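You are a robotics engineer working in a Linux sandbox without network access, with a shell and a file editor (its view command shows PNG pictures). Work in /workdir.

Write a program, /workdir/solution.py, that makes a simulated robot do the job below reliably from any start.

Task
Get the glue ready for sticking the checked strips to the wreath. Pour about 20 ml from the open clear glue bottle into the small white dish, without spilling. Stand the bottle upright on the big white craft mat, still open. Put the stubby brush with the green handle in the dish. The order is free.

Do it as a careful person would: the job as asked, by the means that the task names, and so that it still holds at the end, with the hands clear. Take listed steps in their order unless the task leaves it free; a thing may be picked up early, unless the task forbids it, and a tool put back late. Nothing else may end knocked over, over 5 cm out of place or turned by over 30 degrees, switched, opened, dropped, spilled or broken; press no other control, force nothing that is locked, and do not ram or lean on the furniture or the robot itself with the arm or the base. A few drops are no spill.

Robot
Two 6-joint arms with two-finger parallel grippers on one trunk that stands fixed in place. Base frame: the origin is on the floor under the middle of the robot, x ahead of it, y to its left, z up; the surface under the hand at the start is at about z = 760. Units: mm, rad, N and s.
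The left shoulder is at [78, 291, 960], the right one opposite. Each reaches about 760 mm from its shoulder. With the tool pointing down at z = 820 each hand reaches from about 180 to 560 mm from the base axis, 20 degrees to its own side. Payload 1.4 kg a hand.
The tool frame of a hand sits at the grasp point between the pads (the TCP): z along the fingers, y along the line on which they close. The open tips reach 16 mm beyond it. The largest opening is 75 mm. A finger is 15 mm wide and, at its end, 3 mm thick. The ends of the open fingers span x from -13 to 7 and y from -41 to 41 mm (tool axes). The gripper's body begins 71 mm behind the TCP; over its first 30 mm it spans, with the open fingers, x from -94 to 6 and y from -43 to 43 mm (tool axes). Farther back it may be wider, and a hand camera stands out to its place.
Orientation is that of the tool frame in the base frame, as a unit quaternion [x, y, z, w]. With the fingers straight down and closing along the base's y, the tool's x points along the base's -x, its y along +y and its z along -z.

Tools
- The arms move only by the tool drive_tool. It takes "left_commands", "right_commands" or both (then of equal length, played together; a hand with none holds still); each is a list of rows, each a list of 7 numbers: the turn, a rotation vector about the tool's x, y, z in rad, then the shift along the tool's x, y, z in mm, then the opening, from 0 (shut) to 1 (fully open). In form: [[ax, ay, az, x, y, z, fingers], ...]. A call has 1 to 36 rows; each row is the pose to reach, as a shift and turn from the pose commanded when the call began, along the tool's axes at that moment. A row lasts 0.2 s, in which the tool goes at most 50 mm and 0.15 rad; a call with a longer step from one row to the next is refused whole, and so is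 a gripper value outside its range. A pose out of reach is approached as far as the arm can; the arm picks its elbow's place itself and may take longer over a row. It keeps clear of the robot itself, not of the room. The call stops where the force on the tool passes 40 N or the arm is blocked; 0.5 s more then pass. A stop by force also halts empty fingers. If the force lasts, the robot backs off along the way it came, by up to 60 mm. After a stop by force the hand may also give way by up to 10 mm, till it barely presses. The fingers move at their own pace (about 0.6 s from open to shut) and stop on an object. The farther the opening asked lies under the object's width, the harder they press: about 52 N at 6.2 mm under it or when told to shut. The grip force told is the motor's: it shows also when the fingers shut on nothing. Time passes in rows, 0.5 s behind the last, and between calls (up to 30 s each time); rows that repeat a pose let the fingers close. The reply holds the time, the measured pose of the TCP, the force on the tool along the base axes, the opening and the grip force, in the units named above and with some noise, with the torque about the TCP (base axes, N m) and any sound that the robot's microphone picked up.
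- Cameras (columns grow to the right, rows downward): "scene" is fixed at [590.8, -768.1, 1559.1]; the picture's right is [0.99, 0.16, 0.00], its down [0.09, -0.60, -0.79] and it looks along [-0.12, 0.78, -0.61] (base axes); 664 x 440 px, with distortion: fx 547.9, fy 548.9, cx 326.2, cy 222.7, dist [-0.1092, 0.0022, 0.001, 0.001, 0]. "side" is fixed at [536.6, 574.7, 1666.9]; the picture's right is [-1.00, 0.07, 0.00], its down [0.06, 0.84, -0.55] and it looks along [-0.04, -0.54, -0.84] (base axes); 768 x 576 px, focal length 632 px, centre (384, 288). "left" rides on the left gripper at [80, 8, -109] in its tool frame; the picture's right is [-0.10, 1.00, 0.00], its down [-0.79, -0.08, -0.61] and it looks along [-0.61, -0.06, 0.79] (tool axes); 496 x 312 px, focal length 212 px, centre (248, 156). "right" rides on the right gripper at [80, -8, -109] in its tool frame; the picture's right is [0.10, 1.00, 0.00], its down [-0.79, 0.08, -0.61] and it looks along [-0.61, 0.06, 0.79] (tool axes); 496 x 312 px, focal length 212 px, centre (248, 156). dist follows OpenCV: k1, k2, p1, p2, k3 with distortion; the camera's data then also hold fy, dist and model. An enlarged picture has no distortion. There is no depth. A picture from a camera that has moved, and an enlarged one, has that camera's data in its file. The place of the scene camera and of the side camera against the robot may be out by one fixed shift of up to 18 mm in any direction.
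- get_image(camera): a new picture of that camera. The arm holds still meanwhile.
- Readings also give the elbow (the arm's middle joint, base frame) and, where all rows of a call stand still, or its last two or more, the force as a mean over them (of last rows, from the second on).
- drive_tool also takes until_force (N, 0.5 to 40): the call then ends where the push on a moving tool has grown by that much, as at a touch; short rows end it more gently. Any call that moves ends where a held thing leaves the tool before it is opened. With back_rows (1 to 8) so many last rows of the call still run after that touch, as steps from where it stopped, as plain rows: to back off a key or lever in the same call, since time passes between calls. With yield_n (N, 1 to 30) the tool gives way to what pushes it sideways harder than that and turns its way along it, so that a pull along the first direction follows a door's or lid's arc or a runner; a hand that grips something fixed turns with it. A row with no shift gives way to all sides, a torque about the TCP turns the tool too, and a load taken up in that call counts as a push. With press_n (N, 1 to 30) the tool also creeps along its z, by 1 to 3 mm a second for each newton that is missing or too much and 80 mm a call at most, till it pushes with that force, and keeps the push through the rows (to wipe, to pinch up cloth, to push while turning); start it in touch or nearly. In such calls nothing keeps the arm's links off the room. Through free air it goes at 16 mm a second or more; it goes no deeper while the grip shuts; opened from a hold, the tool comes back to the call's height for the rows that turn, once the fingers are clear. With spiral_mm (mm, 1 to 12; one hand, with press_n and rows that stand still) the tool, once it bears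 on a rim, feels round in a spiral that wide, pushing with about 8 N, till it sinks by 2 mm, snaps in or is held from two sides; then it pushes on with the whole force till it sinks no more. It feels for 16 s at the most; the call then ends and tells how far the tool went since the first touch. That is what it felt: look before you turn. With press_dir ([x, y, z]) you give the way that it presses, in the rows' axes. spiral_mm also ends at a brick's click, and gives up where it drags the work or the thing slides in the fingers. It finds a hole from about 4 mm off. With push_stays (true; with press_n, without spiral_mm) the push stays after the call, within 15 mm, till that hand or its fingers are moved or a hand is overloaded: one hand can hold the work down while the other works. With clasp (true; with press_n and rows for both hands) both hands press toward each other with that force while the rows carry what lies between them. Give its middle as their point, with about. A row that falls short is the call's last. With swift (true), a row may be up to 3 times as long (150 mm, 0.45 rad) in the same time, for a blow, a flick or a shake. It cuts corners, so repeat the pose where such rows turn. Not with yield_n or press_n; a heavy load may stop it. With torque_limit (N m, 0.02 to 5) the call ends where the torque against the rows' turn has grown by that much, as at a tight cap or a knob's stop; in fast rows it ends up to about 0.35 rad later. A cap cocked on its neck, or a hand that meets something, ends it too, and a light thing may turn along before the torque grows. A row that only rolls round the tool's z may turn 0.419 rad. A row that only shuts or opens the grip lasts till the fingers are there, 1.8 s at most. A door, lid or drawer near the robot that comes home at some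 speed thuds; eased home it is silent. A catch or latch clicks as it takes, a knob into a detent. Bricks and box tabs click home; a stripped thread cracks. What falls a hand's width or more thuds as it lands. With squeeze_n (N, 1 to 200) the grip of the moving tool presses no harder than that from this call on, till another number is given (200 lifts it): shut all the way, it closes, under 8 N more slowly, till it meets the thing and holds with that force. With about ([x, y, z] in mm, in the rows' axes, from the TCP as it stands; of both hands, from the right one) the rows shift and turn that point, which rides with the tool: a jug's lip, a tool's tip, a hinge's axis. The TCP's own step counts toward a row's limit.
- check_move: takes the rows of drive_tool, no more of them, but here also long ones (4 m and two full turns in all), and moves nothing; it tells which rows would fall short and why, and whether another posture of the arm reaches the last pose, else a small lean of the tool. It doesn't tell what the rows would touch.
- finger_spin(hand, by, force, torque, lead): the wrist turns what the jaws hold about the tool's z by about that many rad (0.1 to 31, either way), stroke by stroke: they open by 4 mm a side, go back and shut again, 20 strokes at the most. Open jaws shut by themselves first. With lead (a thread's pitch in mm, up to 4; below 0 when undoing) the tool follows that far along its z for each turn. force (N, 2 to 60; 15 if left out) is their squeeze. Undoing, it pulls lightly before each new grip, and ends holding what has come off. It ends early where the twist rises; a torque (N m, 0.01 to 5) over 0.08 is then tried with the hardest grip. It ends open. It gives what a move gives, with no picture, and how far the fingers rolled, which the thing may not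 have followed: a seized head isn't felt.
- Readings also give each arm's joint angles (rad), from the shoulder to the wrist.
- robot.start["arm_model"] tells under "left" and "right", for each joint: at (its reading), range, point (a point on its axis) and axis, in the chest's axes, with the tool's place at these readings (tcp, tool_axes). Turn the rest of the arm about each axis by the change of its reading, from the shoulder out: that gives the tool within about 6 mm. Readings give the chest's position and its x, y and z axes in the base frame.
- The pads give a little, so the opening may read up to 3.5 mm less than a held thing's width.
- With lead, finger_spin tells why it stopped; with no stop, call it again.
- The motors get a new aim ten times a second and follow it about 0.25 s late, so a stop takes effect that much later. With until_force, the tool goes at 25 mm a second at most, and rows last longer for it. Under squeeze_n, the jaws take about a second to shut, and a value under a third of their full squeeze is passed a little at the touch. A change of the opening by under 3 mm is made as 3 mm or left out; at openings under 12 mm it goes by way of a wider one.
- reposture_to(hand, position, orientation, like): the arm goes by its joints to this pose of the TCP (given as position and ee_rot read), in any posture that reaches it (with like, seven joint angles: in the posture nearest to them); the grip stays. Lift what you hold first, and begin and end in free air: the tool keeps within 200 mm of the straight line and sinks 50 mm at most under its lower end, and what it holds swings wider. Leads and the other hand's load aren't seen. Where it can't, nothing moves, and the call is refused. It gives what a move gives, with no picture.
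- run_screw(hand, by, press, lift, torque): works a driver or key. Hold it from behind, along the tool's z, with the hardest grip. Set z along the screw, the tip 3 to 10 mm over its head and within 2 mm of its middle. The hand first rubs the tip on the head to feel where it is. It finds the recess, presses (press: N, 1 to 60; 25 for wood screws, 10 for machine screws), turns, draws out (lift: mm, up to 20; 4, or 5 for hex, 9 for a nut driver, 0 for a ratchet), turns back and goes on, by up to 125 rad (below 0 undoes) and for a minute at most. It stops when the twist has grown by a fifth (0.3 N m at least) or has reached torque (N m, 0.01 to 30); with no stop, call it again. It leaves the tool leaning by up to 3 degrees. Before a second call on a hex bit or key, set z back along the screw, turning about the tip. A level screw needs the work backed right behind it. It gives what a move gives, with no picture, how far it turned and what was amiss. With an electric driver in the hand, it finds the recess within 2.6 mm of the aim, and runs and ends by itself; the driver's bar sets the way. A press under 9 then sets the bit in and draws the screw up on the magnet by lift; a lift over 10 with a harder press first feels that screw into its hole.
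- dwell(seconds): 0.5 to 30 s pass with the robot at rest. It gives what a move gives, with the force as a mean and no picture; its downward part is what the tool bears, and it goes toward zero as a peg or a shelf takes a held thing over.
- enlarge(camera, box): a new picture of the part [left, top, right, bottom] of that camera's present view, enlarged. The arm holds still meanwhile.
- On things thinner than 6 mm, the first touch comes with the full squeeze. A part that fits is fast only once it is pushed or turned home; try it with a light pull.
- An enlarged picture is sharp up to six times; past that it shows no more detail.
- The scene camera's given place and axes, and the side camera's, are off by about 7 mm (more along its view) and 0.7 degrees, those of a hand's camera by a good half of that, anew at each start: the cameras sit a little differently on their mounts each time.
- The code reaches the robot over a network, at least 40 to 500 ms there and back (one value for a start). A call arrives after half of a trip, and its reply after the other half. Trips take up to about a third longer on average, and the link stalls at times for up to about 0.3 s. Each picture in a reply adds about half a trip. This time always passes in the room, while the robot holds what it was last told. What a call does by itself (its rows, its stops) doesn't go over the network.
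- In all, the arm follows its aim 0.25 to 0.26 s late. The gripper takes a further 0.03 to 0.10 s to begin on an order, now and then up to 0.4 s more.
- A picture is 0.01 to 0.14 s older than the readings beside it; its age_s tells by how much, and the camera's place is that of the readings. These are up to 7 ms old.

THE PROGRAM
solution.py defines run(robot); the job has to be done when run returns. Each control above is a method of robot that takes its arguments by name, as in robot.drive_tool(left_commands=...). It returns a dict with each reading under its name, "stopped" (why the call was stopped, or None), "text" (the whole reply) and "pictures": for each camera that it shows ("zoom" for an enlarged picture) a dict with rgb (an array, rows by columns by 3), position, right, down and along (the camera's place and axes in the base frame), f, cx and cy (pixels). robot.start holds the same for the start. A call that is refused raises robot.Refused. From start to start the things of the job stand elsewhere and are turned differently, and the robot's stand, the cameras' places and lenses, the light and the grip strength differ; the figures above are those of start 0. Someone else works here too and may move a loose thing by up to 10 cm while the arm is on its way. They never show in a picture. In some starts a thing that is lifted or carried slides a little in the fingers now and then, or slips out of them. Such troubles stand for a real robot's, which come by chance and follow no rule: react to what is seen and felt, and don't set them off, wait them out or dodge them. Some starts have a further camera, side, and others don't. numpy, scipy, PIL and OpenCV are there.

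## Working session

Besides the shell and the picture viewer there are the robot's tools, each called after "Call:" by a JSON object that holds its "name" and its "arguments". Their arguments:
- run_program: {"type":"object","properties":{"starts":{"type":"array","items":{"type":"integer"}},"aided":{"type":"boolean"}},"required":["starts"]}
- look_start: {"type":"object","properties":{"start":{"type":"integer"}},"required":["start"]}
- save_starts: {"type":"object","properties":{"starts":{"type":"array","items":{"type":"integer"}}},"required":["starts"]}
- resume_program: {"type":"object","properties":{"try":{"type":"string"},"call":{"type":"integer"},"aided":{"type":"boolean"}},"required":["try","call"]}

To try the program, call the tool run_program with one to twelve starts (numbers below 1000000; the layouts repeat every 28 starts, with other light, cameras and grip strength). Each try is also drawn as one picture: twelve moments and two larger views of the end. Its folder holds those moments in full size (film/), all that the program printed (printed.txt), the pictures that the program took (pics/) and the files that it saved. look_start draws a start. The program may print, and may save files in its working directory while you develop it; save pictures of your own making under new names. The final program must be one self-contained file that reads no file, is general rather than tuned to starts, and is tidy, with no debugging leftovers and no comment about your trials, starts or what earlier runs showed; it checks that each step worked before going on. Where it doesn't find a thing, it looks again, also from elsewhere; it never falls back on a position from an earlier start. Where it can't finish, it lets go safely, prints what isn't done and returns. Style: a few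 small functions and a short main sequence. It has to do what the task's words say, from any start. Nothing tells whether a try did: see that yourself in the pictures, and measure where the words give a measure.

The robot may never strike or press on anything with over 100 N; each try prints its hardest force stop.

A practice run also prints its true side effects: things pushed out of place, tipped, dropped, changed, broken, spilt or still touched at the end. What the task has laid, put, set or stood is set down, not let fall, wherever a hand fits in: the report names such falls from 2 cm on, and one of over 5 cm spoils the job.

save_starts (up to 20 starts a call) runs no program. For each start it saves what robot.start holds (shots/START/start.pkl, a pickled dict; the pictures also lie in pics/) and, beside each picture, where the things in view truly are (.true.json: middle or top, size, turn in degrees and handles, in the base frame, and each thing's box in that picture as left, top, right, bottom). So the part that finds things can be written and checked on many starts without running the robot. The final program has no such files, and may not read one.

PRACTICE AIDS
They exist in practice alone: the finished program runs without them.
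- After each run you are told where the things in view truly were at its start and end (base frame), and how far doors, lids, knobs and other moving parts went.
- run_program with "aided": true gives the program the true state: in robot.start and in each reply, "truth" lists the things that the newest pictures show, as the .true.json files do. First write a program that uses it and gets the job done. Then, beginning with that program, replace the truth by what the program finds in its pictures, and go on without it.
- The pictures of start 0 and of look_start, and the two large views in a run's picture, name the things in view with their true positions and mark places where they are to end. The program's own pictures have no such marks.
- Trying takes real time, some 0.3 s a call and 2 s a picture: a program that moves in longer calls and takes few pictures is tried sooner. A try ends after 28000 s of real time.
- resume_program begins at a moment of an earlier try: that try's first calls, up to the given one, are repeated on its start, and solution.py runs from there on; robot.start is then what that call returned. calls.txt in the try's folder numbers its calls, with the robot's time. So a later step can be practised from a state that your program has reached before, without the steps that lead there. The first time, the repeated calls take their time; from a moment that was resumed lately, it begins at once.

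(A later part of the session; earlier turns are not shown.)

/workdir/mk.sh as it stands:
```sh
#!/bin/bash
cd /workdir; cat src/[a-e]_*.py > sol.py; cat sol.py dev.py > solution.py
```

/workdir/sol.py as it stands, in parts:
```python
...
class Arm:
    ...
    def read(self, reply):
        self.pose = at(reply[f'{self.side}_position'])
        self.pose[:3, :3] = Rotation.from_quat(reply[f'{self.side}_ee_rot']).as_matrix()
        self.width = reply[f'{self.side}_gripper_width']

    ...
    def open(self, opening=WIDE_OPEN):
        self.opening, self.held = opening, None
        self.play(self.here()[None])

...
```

Call:
{"name": "run_program", "arguments": {"starts": [87,78,97,105,120,57,82,143], "aided": true}}

```text
start 87: the program ran to its end; ended at 88 s after 44 calls; force stops 0; side effects: none; picture: runs/040_start87/film.png
truly, at the start (base frame, mm): tacky glue bottle middle [730.0, -48.0, 818.0], turned -95.0 degrees; glue dish middle [438.0, -5.0, 775.0], turned -127.0 degrees; craft mat middle [764.0, 273.0, 761.0], turned -45.0 degrees; stubby brush middle [579.0, -220.0, 767.0], turned 18.0 degrees; third clamp jaw middle [363.0, 270.0, 765.0], turned to -0.0 degrees (shut 0.0, open 34.0); spring clamp middle [376.0, 268.0, 765.0], turned 67.0 degrees; spring clamp middle [419.0, 235.0, 765.0], turned 21.0 degrees; fourth clamp jaw middle [411.0, 247.0, 765.0], turned to -0.0 degrees (shut 0.0, open 34.0); spring clamp middle [452.0, 176.0, 765.0], turned -30.0 degrees; spring clamp middle [342.0, 312.0, 765.0], turned 33.0 degrees; fifth clamp jaw middle [455.0, 189.0, 765.0], turned to -0.0 degrees (shut 0.0, open 34.0); second clamp jaw middle [331.0, 321.0, 765.0], turned to -0.0 degrees (shut 0.0, open 34.0);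 spring clamp middle [305.0, 345.0, 765.0], turned 55.0 degrees; first clamp jaw middle [292.0, 350.0, 765.0], turned to -0.0 degrees (shut 0.0, open 34.0); wire wreath ring middle [247.0, 502.0, 767.0], turned -33.0 degrees
truly, at the end (base frame, mm): tacky glue bottle middle [730.0, -48.0, 818.0], turned -95.0 degrees; glue dish middle [438.0, -5.0, 775.0], turned -127.0 degrees; craft mat middle [764.0, 273.0, 761.0], turned -45.0 degrees; stubby brush middle [432.0, 2.0, 785.0], turned -48.0 degrees; wire wreath ring middle [247.0, 502.0, 767.0], turned -33.0 degrees; fabric strip middle [196.0, 744.0, 762.0], its own corners [[41.0, 566.0, 762.0], [394.0, 872.0, 760.0], [371.0, 907.0, 760.0], [12.0, 595.0, 765.0]], 100% lying open; first clamp jaw middle [292.0, 350.0, 765.0], turned to -0.0 degrees (shut 0.0, open 34.0); stringy fabric strip middle [274.0, 715.0, 762.0], its own corners [[107.0, 550.0, 760.0], [482.0, 831.0, 763.0], [460.0, 866.0, 761.0], [77.0, 579.0, 765.0]], 100% lying open; spring clamp middle [305.0, 345.0, 765.0], turned 55.0 degrees; fabric strip middle [174.0, 822.0, 762.0], its own corners [[24.0, 638.0, 762.0], [360.0, 967.0, 760.0], [333.0, 999.0, 760.0], [-5.0, 668.0, 760.0]], 100% lying open; second clamp jaw middle [331.0, 321.0, 765.0], turned to -0.0 degrees (shut 0.0, open 34.0)
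truly, parts that move: third clamp jaw turns from 0 (shut) to 34 (open) degrees: -0 at the start, -0 to -0 on the way, -0 at the end; fourth clamp jaw turns from 0 (shut) to 34 (open) degrees: -0 at the start, -0 to -0 on the way, -0 at the end; fifth clamp jaw turns from 0 (shut) to 34 (open) degrees: -0 at the start, -0 to -0 on the way, -0 at the end; second clamp jaw turns from 0 (shut) to 34 (open) degrees: -0 at the start, -0 to -0 on the way, -0 at the end; first clamp jaw turns from 0 (shut) to 34 (open) degrees: -0 at the start, -0 to -0 on the way, -0 at the end; glue stick slides from 0 (shut) to 60 (open) mm: 0 at the start, 0 to 0 on the way, 0 at the end; glue gun switch slides from 0 (shut) to 6 (open) mm: -0 at the start, -0 to -0 on the way, -0 at the end
The dish holds about 0.0 ml of glue.

start 78: the program ran to its end; ended at 91 s after 41 calls; force stops 0; side effects: none; picture: runs/040_start78/film.png
truly, at the start (base frame, mm): tacky glue bottle middle [640.0, -29.0, 818.0], turned 63.0 degrees; glue dish middle [487.0, -63.0, 775.0], turned 6.0 degrees; craft mat middle [764.0, 273.0, 761.0], turned -45.0 degrees; stubby brush middle [582.0, -189.0, 767.0], turned 87.0 degrees; spring clamp middle [452.0, 176.0, 765.0], turned -30.0 degrees; third clamp jaw middle [363.0, 270.0, 765.0], turned to -0.0 degrees (shut 0.0, open 34.0); spring clamp middle [376.0, 268.0, 765.0], turned 67.0 degrees; spring clamp middle [419.0, 235.0, 765.0], turned 21.0 degrees; fifth clamp jaw middle [455.0, 189.0, 765.0], turned to -0.0 degrees (shut 0.0, open 34.0); fourth clamp jaw middle [411.0, 247.0, 765.0], turned to -0.0 degrees (shut 0.0, open 34.0); spring clamp middle [342.0, 312.0, 765.0], turned 33.0 degrees; second clamp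 jaw middle [331.0, 321.0, 765.0], turned to -0.0 degrees (shut 0.0, open 34.0); spring clamp middle [305.0, 345.0, 765.0], turned 55.0 degrees; first clamp jaw middle [292.0, 350.0, 765.0], turned to -0.0 degrees (shut 0.0, open 34.0)
truly, at the end (base frame, mm): tacky glue bottle middle [640.0, -29.0, 818.0], turned 63.0 degrees; glue dish middle [486.0, -63.0, 775.0], turned 6.0 degrees; craft mat middle [764.0, 273.0, 761.0], turned -45.0 degrees; stubby brush middle [494.0, -71.0, 786.0], turned 119.0 degrees; wire wreath ring middle [247.0, 502.0, 767.0], turned -33.0 degrees; fabric strip middle [196.0, 744.0, 762.0], its own corners [[41.0, 566.0, 762.0], [394.0, 872.0, 760.0], [371.0, 907.0, 760.0], [12.0, 595.0, 765.0]], 100% lying open; first clamp jaw middle [292.0, 350.0, 765.0], turned to -0.0 degrees (shut 0.0, open 34.0); spring clamp middle [305.0, 345.0, 765.0], turned 55.0 degrees; stringy fabric strip middle [274.0, 715.0, 762.0], its own corners [[107.0, 550.0, 760.0], [482.0, 831.0, 763.0], [460.0, 866.0, 761.0], [77.0, 579.0, 765.0]], 100% lying open; fabric strip middle [174.0, 822.0, 762.0], its own corners [[24.0, 638.0, 762.0], [360.0, 967.0, 760.0], [333.0, 999.0, 760.0], [-5.0, 668.0, 760.0]], 100% lying open; second clamp jaw middle [331.0, 321.0, 765.0], turned to -0.0 degrees (shut 0.0, open 34.0); spring clamp middle [342.0, 312.0, 765.0], turned 33.0 degrees
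truly, parts that move: third clamp jaw turns from 0 (shut) to 34 (open) degrees: -0 at the start, -0 to -0 on the way, -0 at the end; fifth clamp jaw turns from 0 (shut) to 34 (open) degrees: -0 at the start, -0 to -0 on the way, -0 at the end; fourth clamp jaw turns from 0 (shut) to 34 (open) degrees: -0 at the start, -0 to -0 on the way, -0 at the end; second clamp jaw turns from 0 (shut) to 34 (open) degrees: -0 at the start, -0 to -0 on the way, -0 at the end; first clamp jaw turns from 0 (shut) to 34 (open) degrees: -0 at the start, -0 to -0 on the way, -0 at the end; glue stick slides from 0 (shut) to 60 (open) mm: 0 at the start, 0 to 0 on the way, 0 at the end; glue gun trigger turns from 0 (shut) to 17 (open) degrees: -0 at the start, -0 to -0 on the way, -0 at the end
put_brush: the brush left the fingers
The dish holds about 0.0 ml of glue.

start 97: the program ran to its end; ended at 80 s after 41 calls; force stops 0; side effects: none; picture: runs/040_start97/film.png
truly, at the start (base frame, mm): tacky glue bottle middle [400.0, -291.0, 818.0], turned 120.0 degrees; glue dish middle [314.0, 115.0, 775.0], turned -88.0 degrees; craft mat middle [733.0, 52.0, 761.0], turned -90.0 degrees; stubby brush middle [211.0, -40.0, 767.0], turned 161.0 degrees; spring clamp middle [443.0, 205.0, 765.0], turned -75.0 degrees; fifth clamp jaw middle [455.0, 212.0, 765.0], turned to -0.0 degrees (shut 0.0, open 34.0); glue bottle cap middle [300.0, -280.0, 779.0], turned -90.0 degrees; spring clamp middle [463.0, 270.0, 765.0], turned -24.0 degrees; fourth clamp jaw middle [465.0, 283.0, 765.0], turned to -0.0 degrees (shut 0.0, open 34.0); spring clamp middle [456.0, 323.0, 765.0], turned 22.0 degrees; third clamp jaw middle [448.0, 334.0, 765.0], turned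 to -0.0 degrees (shut 0.0, open 34.0); glue stick middle [523.0, -348.0, 774.0], slid to 0.0 (shut 0.0, open 60.0); spring clamp middle [462.0, 379.0, 765.0], turned -12.0 degrees; second clamp jaw middle [462.0, 393.0, 765.0], turned to -0.0 degrees (shut 0.0, open 34.0); sponge middle [460.0, -725.0, 776.0]; spring clamp middle [460.0, 428.0, 765.0], turned 10.0 degrees
truly, at the end (base frame, mm): tacky glue bottle middle [400.0, -291.0, 818.0], turned 120.0 degrees; glue dish middle [314.0, 115.0, 775.0], turned -88.0 degrees; craft mat middle [733.0, 52.0, 761.0], turned -90.0 degrees; stubby brush middle [322.0, 111.0, 785.0], turned 159.0 degrees; glue bottle cap middle [300.0, -280.0, 779.0], turned -90.0 degrees
truly, parts that move: fifth clamp jaw turns from 0 (shut) to 34 (open) degrees: -0 at the start, -0 to -0 on the way, -0 at the end; fourth clamp jaw turns from 0 (shut) to 34 (open) degrees: -0 at the start, -0 to -0 on the way, -0 at the end; third clamp jaw turns from 0 (shut) to 34 (open) degrees: -0 at the start, -0 to -0 on the way, -0 at the end; glue stick slides from 0 (shut) to 60 (open) mm: 0 at the start, 0 to 0 on the way, 0 at the end; second clamp jaw turns from 0 (shut) to 34 (open) degrees: -0 at the start, -0 to -0 on the way, -0 at the end; glue gun trigger turns from 0 (shut) to 17 (open) degrees: -0 at the start, -0 to -0 on the way, -0 at the end; first clamp jaw turns from 0 (shut) to 34 (open) degrees: -0 at the start, -0 to -0 on the way, -0 at the end
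The dish holds about 0.0 ml of glue.

start 105: the program ran to its end; ended at 148 s after 56 calls; force stops 0; side effects: none; picture: runs/040_start105/film.png
truly, at the start (base frame, mm): tacky glue bottle middle [146.0, -469.0, 818.0], turned 3.0 degrees; glue dish middle [378.0, -195.0, 775.0], turned 105.0 degrees; craft mat middle [591.0, -517.0, 761.0], turned -135.0 degrees; stubby brush middle [206.0, -252.0, 767.0], turned -81.0 degrees; glue bottle cap middle [50.0, -445.0, 779.0], turned -135.0 degrees; spring clamp middle [494.0, -204.0, 765.0], turned -120.0 degrees; fifth clamp jaw middle [507.0, -208.0, 765.0], turned to -0.0 degrees (shut 0.0, open 34.0); spring clamp middle [554.0, -172.0, 765.0], turned -69.0 degrees; fourth clamp jaw middle [565.0, -164.0, 765.0], turned to -0.0 degrees (shut 0.0, open 34.0); spring clamp middle [587.0, -129.0, 765.0], turned -23.0 degrees; third clamp jaw middle [588.0, -115.0, 765.0], turned to -0.0 degrees (shut 0.0, open 34.0); spring clamp middle [630.0, -94.0, 765.0], turned -57.0 degrees; glue stick middle [159.0, -652.0, 774.0], slid to 0.0 (shut 0.0, open 60.0); second clamp jaw middle [639.0, -84.0, 765.0], turned to -0.0 degrees (shut 0.0, open 34.0)
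truly, at the end (base frame, mm): tacky glue bottle middle [146.0, -469.0, 818.0], turned 3.0 degrees; glue dish middle [378.0, -195.0, 775.0], turned 105.0 degrees; craft mat middle [591.0, -517.0, 761.0], turned -135.0 degrees; stubby brush middle [376.0, -204.0, 785.0], turned 81.0 degrees; glue bottle cap middle [50.0, -445.0, 779.0], turned -135.0 degrees; glue stick middle [159.0, -652.0, 774.0], slid to 0.0 (shut 0.0, open 60.0); glue gun middle [215.0, -756.0, 774.0], turned -39.0 degrees; glue gun trigger middle [205.0, -737.0, 774.0], turned to -0.0 degrees (shut 0.0, open 17.0); clear ruler middle [337.0, -686.0, 763.0], turned -130.0 degrees
truly, parts that move: fifth clamp jaw turns from 0 (shut) to 34 (open) degrees: -0 at the start, -0 to -0 on the way, -0 at the end; fourth clamp jaw turns from 0 (shut) to 34 (open) degrees: -0 at the start, -0 to -0 on the way, -0 at the end; third clamp jaw turns from 0 (shut) to 34 (open) degrees: -0 at the start, -0 to -0 on the way, -0 at the end; glue stick slides from 0 (shut) to 60 (open) mm: 0 at the start, 0 to 0 on the way, 0 at the end; second clamp jaw turns from 0 (shut) to 34 (open) degrees: -0 at the start, -0 to -0 on the way, -0 at the end; glue gun trigger turns from 0 (shut) to 17 (open) degrees: -0 at the start, -0 to -0 on the way, -0 at the end; first clamp jaw turns from 0 (shut) to 34 (open) degrees: -0 at the start, -0 to -0 on the way, -0 at the end
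The dish holds about 0.0 ml of glue.

start 120: the program ran to its end; ended at 106 s after 48 calls; force stops 0; side effects: none; picture: runs/040_start120/film.png
truly, at the start (base frame, mm): tacky glue bottle middle [323.0, -273.0, 818.0], turned 47.0 degrees; glue dish middle [417.0, 22.0, 775.0], turned 93.0 degrees; craft mat middle [683.0, 2.0, 761.0], turned -90.0 degrees; stubby brush middle [365.0, -130.0, 767.0], turned 141.0 degrees; spring clamp middle [393.0, 155.0, 765.0], turned -75.0 degrees; glue bottle cap middle [250.0, -330.0, 779.0], turned -90.0 degrees; fifth clamp jaw middle [405.0, 162.0, 765.0], turned to -0.0 degrees (shut 0.0, open 34.0); spring clamp middle [413.0, 220.0, 765.0], turned -24.0 degrees; fourth clamp jaw middle [415.0, 233.0, 765.0], turned to -0.0 degrees (shut 0.0, open 34.0); spring clamp middle [406.0, 273.0, 765.0], turned 22.0 degrees; third clamp jaw middle [398.0, 284.0, 765.0], turned to -0.0 degrees (shut 0.0, open 34.0); spring clamp middle [412.0, 329.0, 765.0], turned -12.0 degrees; glue stick middle [473.0, -398.0, 774.0], slid to 0.0 (shut 0.0, open 60.0); second clamp jaw middle [412.0, 343.0, 765.0], turned to -0.0 degrees (shut 0.0, open 34.0); spring clamp middle [410.0, 378.0, 765.0], turned 10.0 degrees; first clamp jaw middle [404.0, 391.0, 765.0], turned to -0.0 degrees (shut 0.0, open 34.0)
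truly, at the end (base frame, mm): tacky glue bottle middle [323.0, -273.0, 818.0], turned 47.0 degrees; glue dish middle [417.0, 22.0, 775.0], turned 93.0 degrees; craft mat middle [683.0, 2.0, 761.0], turned -90.0 degrees; stubby brush middle [424.0, 16.0, 785.0], turned 141.0 degrees; glue bottle cap middle [250.0, -330.0, 779.0], turned -90.0 degrees
truly, parts that move: fifth clamp jaw turns from 0 (shut) to 34 (open) degrees: -0 at the start, -0 to -0 on the way, -0 at the end; fourth clamp jaw turns from 0 (shut) to 34 (open) degrees: -0 at the start, -0 to -0 on the way, -0 at the end; third clamp jaw turns from 0 (shut) to 34 (open) degrees: -0 at the start, -0 to -0 on the way, -0 at the end; glue stick slides from 0 (shut) to 60 (open) mm: 0 at the start, 0 to 0 on the way, 0 at the end; second clamp jaw turns from 0 (shut) to 34 (open) degrees: -0 at the start, -0 to -0 on the way, -0 at the end; first clamp jaw turns from 0 (shut) to 34 (open) degrees: -0 at the start, -0 to -0 on the way, -0 at the end; glue gun trigger turns from 0 (shut) to 17 (open) degrees: -0 at the start, -0 to -0 on the way, -0 at the end; glue gun switch slides from 0 (shut) to 6 (open) mm: -0 at the start, -0 to -0 on the way, -0 at the end
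put_brush: the brush is not where it was seen
The dish holds about 0.0 ml of glue.

start 57: the program ran to its end; ended at 175 s after 67 calls; force stops 0; side effects: none; picture: runs/040_start57/film.png
truly, at the start (base frame, mm): tacky glue bottle middle [358.0, -175.0, 818.0], turned 5.0 degrees; glue dish middle [473.0, -27.0, 775.0], turned -119.0 degrees; craft mat middle [783.0, 52.0, 761.0], turned -90.0 degrees; stubby brush middle [262.0, -7.0, 767.0], turned 80.0 degrees; glue bottle cap middle [350.0, -280.0, 779.0], turned -90.0 degrees; spring clamp middle [493.0, 205.0, 765.0], turned -75.0 degrees; fifth clamp jaw middle [505.0, 212.0, 765.0], turned to -0.0 degrees (shut 0.0, open 34.0); spring clamp middle [513.0, 270.0, 765.0], turned -24.0 degrees; fourth clamp jaw middle [515.0, 283.0, 765.0], turned to -0.0 degrees (shut 0.0, open 34.0); glue stick middle [573.0, -348.0, 774.0], slid to 0.0 (shut 0.0, open 60.0); spring clamp middle [506.0, 323.0, 765.0], turned 22.0 degrees; third clamp jaw middle [498.0, 334.0, 765.0], turned to -0.0 degrees (shut 0.0, open 34.0)
truly, at the end (base frame, mm): tacky glue bottle middle [358.0, -175.0, 818.0], turned 5.0 degrees; glue dish middle [473.0, -27.0, 775.0], turned -119.0 degrees; craft mat middle [783.0, 52.0, 761.0], turned -90.0 degrees; stubby brush middle [476.0, -38.0, 786.0], turned 121.0 degrees
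truly, parts that move: fifth clamp jaw turns from 0 (shut) to 34 (open) degrees: -0 at the start, -0 to -0 on the way, -0 at the end; fourth clamp jaw turns from 0 (shut) to 34 (open) degrees: -0 at the start, -0 to -0 on the way, -0 at the end; glue stick slides from 0 (shut) to 60 (open) mm: 0 at the start, 0 to 0 on the way, 0 at the end; third clamp jaw turns from 0 (shut) to 34 (open) degrees: -0 at the start, -0 to -0 on the way, -0 at the end; glue gun switch slides from 0 (shut) to 6 (open) mm: -0 at the start, -0 to -0 on the way, -0 at the end; glue gun trigger turns from 0 (shut) to 17 (open) degrees: -0 at the start, -0 to -0 on the way, -0 at the end
put_brush: the brush left the fingers
The dish holds about 0.0 ml of glue.

start 82: the program ran to its end; ended at 154 s after 57 calls; force stops 0; side effects: none; picture: runs/040_start82/film.png
truly, at the start (base frame, mm): tacky glue bottle middle [306.0, -24.0, 818.0], turned -105.0 degrees; glue dish middle [348.0, 143.0, 775.0], turned 91.0 degrees; craft mat middle [683.0, 102.0, 761.0], turned -90.0 degrees; stubby brush middle [220.0, -104.0, 767.0], turned 40.0 degrees; spring clamp middle [393.0, 255.0, 765.0], turned -75.0 degrees; fifth clamp jaw middle [405.0, 262.0, 765.0], turned to -0.0 degrees (shut 0.0, open 34.0); spring clamp middle [413.0, 320.0, 765.0], turned -24.0 degrees; fourth clamp jaw middle [415.0, 333.0, 765.0], turned to -0.0 degrees (shut 0.0, open 34.0); glue bottle cap middle [250.0, -230.0, 779.0], turned -90.0 degrees; spring clamp middle [406.0, 373.0, 765.0], turned 22.0 degrees; third clamp jaw middle [398.0, 384.0, 765.0], turned to -0.0 degrees (shut 0.0, open 34.0); spring clamp middle [412.0, 429.0, 765.0], turned -12.0 degrees; second clamp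 jaw middle [412.0, 443.0, 765.0], turned to -0.0 degrees (shut 0.0, open 34.0); spring clamp middle [410.0, 478.0, 765.0], turned 10.0 degrees; first clamp jaw middle [404.0, 491.0, 765.0], turned to -0.0 degrees (shut 0.0, open 34.0); glue stick middle [473.0, -298.0, 774.0], slid to 0.0 (shut 0.0, open 60.0)
truly, at the end (base frame, mm): tacky glue bottle middle [306.0, -24.0, 818.0], turned -105.0 degrees; glue dish middle [348.0, 143.0, 775.0], turned 91.0 degrees; craft mat middle [683.0, 102.0, 761.0], turned -90.0 degrees; stubby brush middle [342.0, 150.0, 785.0], turned -51.0 degrees; glue bottle cap middle [250.0, -230.0, 779.0], turned -90.0 degrees
truly, parts that move: fifth clamp jaw turns from 0 (shut) to 34 (open) degrees: -0 at the start, -0 to -0 on the way, -0 at the end; fourth clamp jaw turns from 0 (shut) to 34 (open) degrees: -0 at the start, -0 to -0 on the way, -0 at the end; third clamp jaw turns from 0 (shut) to 34 (open) degrees: -0 at the start, -0 to -0 on the way, -0 at the end; second clamp jaw turns from 0 (shut) to 34 (open) degrees: -0 at the start, -0 to -0 on the way, -0 at the end; first clamp jaw turns from 0 (shut) to 34 (open) degrees: -0 at the start, -0 to -0 on the way, -0 at the end; glue stick slides from 0 (shut) to 60 (open) mm: 0 at the start, 0 to 0 on the way, 0 at the end; glue gun trigger turns from 0 (shut) to 17 (open) degrees: -0 at the start, -0 to -0 on the way, -0 at the end
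The dish holds about 0.0 ml of glue.

start 143: the program ran to its end; ended at 124 s after 49 calls; force stops 0; side effects: none; picture: runs/040_start143/film.png
truly, at the start (base frame, mm): tacky glue bottle middle [730.0, -48.0, 818.0], turned -96.0 degrees; glue dish middle [438.0, -5.0, 775.0], turned -127.0 degrees; craft mat middle [764.0, 273.0, 761.0], turned -45.0 degrees; stubby brush middle [579.0, -220.0, 767.0], turned 18.0 degrees; third clamp jaw middle [363.0, 270.0, 765.0], turned to -0.0 degrees (shut 0.0, open 34.0); spring clamp middle [377.0, 268.0, 765.0], turned 67.0 degrees; spring clamp middle [452.0, 175.0, 765.0], turned -30.0 degrees; spring clamp middle [420.0, 235.0, 765.0], turned 21.0 degrees; fourth clamp jaw middle [411.0, 246.0, 765.0], turned to -0.0 degrees (shut 0.0, open 34.0); fifth clamp jaw middle [455.0, 189.0, 765.0], turned to -0.0 degrees (shut 0.0, open 34.0); spring clamp middle [342.0, 312.0, 765.0], turned 33.0 degrees; second clamp jaw middle [331.0, 321.0, 765.0], turned to -0.0 degrees (shut 0.0, open 34.0); spring clamp middle [305.0, 345.0, 765.0], turned 55.0 degrees; first clamp jaw middle [292.0, 350.0, 765.0], turned to -0.0 degrees (shut 0.0, open 34.0)
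truly, at the end (base frame, mm): tacky glue bottle middle [730.0, -48.0, 818.0], turned -96.0 degrees; glue dish middle [438.0, -5.0, 775.0], turned -127.0 degrees; craft mat middle [764.0, 273.0, 761.0], turned -45.0 degrees; stubby brush middle [442.0, -13.0, 785.0], turned 120.0 degrees; wire wreath ring middle [247.0, 502.0, 767.0], turned -33.0 degrees; fabric strip middle [196.0, 744.0, 762.0], its own corners [[41.0, 566.0, 762.0], [394.0, 872.0, 760.0], [371.0, 907.0, 760.0], [13.0, 595.0, 765.0]], 100% lying open; first clamp jaw middle [292.0, 350.0, 765.0], turned to -0.0 degrees (shut 0.0, open 34.0); stringy fabric strip middle [274.0, 715.0, 762.0], its own corners [[107.0, 550.0, 760.0], [483.0, 831.0, 763.0], [460.0, 865.0, 761.0], [77.0, 579.0, 765.0]], 100% lying open; spring clamp middle [305.0, 345.0, 765.0], turned 55.0 degrees; fabric strip middle [174.0, 822.0, 762.0], its own corners [[24.0, 638.0, 762.0], [361.0, 967.0, 760.0], [333.0, 999.0, 760.0], [-5.0, 668.0, 760.0]], 100% lying open; second clamp jaw middle [331.0, 321.0, 765.0], turned to -0.0 degrees (shut 0.0, open 34.0)
truly, parts that move: third clamp jaw turns from 0 (shut) to 34 (open) degrees: -0 at the start, -0 to -0 on the way, -0 at the end; fourth clamp jaw turns from 0 (shut) to 34 (open) degrees: -0 at the start, -0 to -0 on the way, -0 at the end; fifth clamp jaw turns from 0 (shut) to 34 (open) degrees: -0 at the start, -0 to -0 on the way, -0 at the end; second clamp jaw turns from 0 (shut) to 34 (open) degrees: -0 at the start, -0 to -0 on the way, -0 at the end; first clamp jaw turns from 0 (shut) to 34 (open) degrees: -0 at the start, -0 to -0 on the way, -0 at the end; glue stick slides from 0 (shut) to 60 (open) mm: 0 at the start, 0 to 0 on the way, 0 at the end
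put_brush: the brush is not where it was seen
The dish holds about 0.0 ml of glue.
```

```bash
cd /workdir && ./mk.sh; cp sol.py solution.py; cp sol.py sol_v12.py; rm -rf src_v12; cp -r src src_v12; python3 lint.py; wc -l solution.py; python3 -c "import ast;ast.parse(open('solution.py').read())"; grep -n "truth\|open(\|imwrite\|savez\|pickle" solution.py
```

```text
unused run
dish_outline away
dish_outline above
1132 138
1131 solution.py
488:    def open(self, opening=WIDE_OPEN):
845:    arm.open()
1056:    arm.open(AJAR)
1107:            arm.open(AJAR if arm.width < GRIP_WIDTHS['bottle'][0] else WIDE_OPEN)
```

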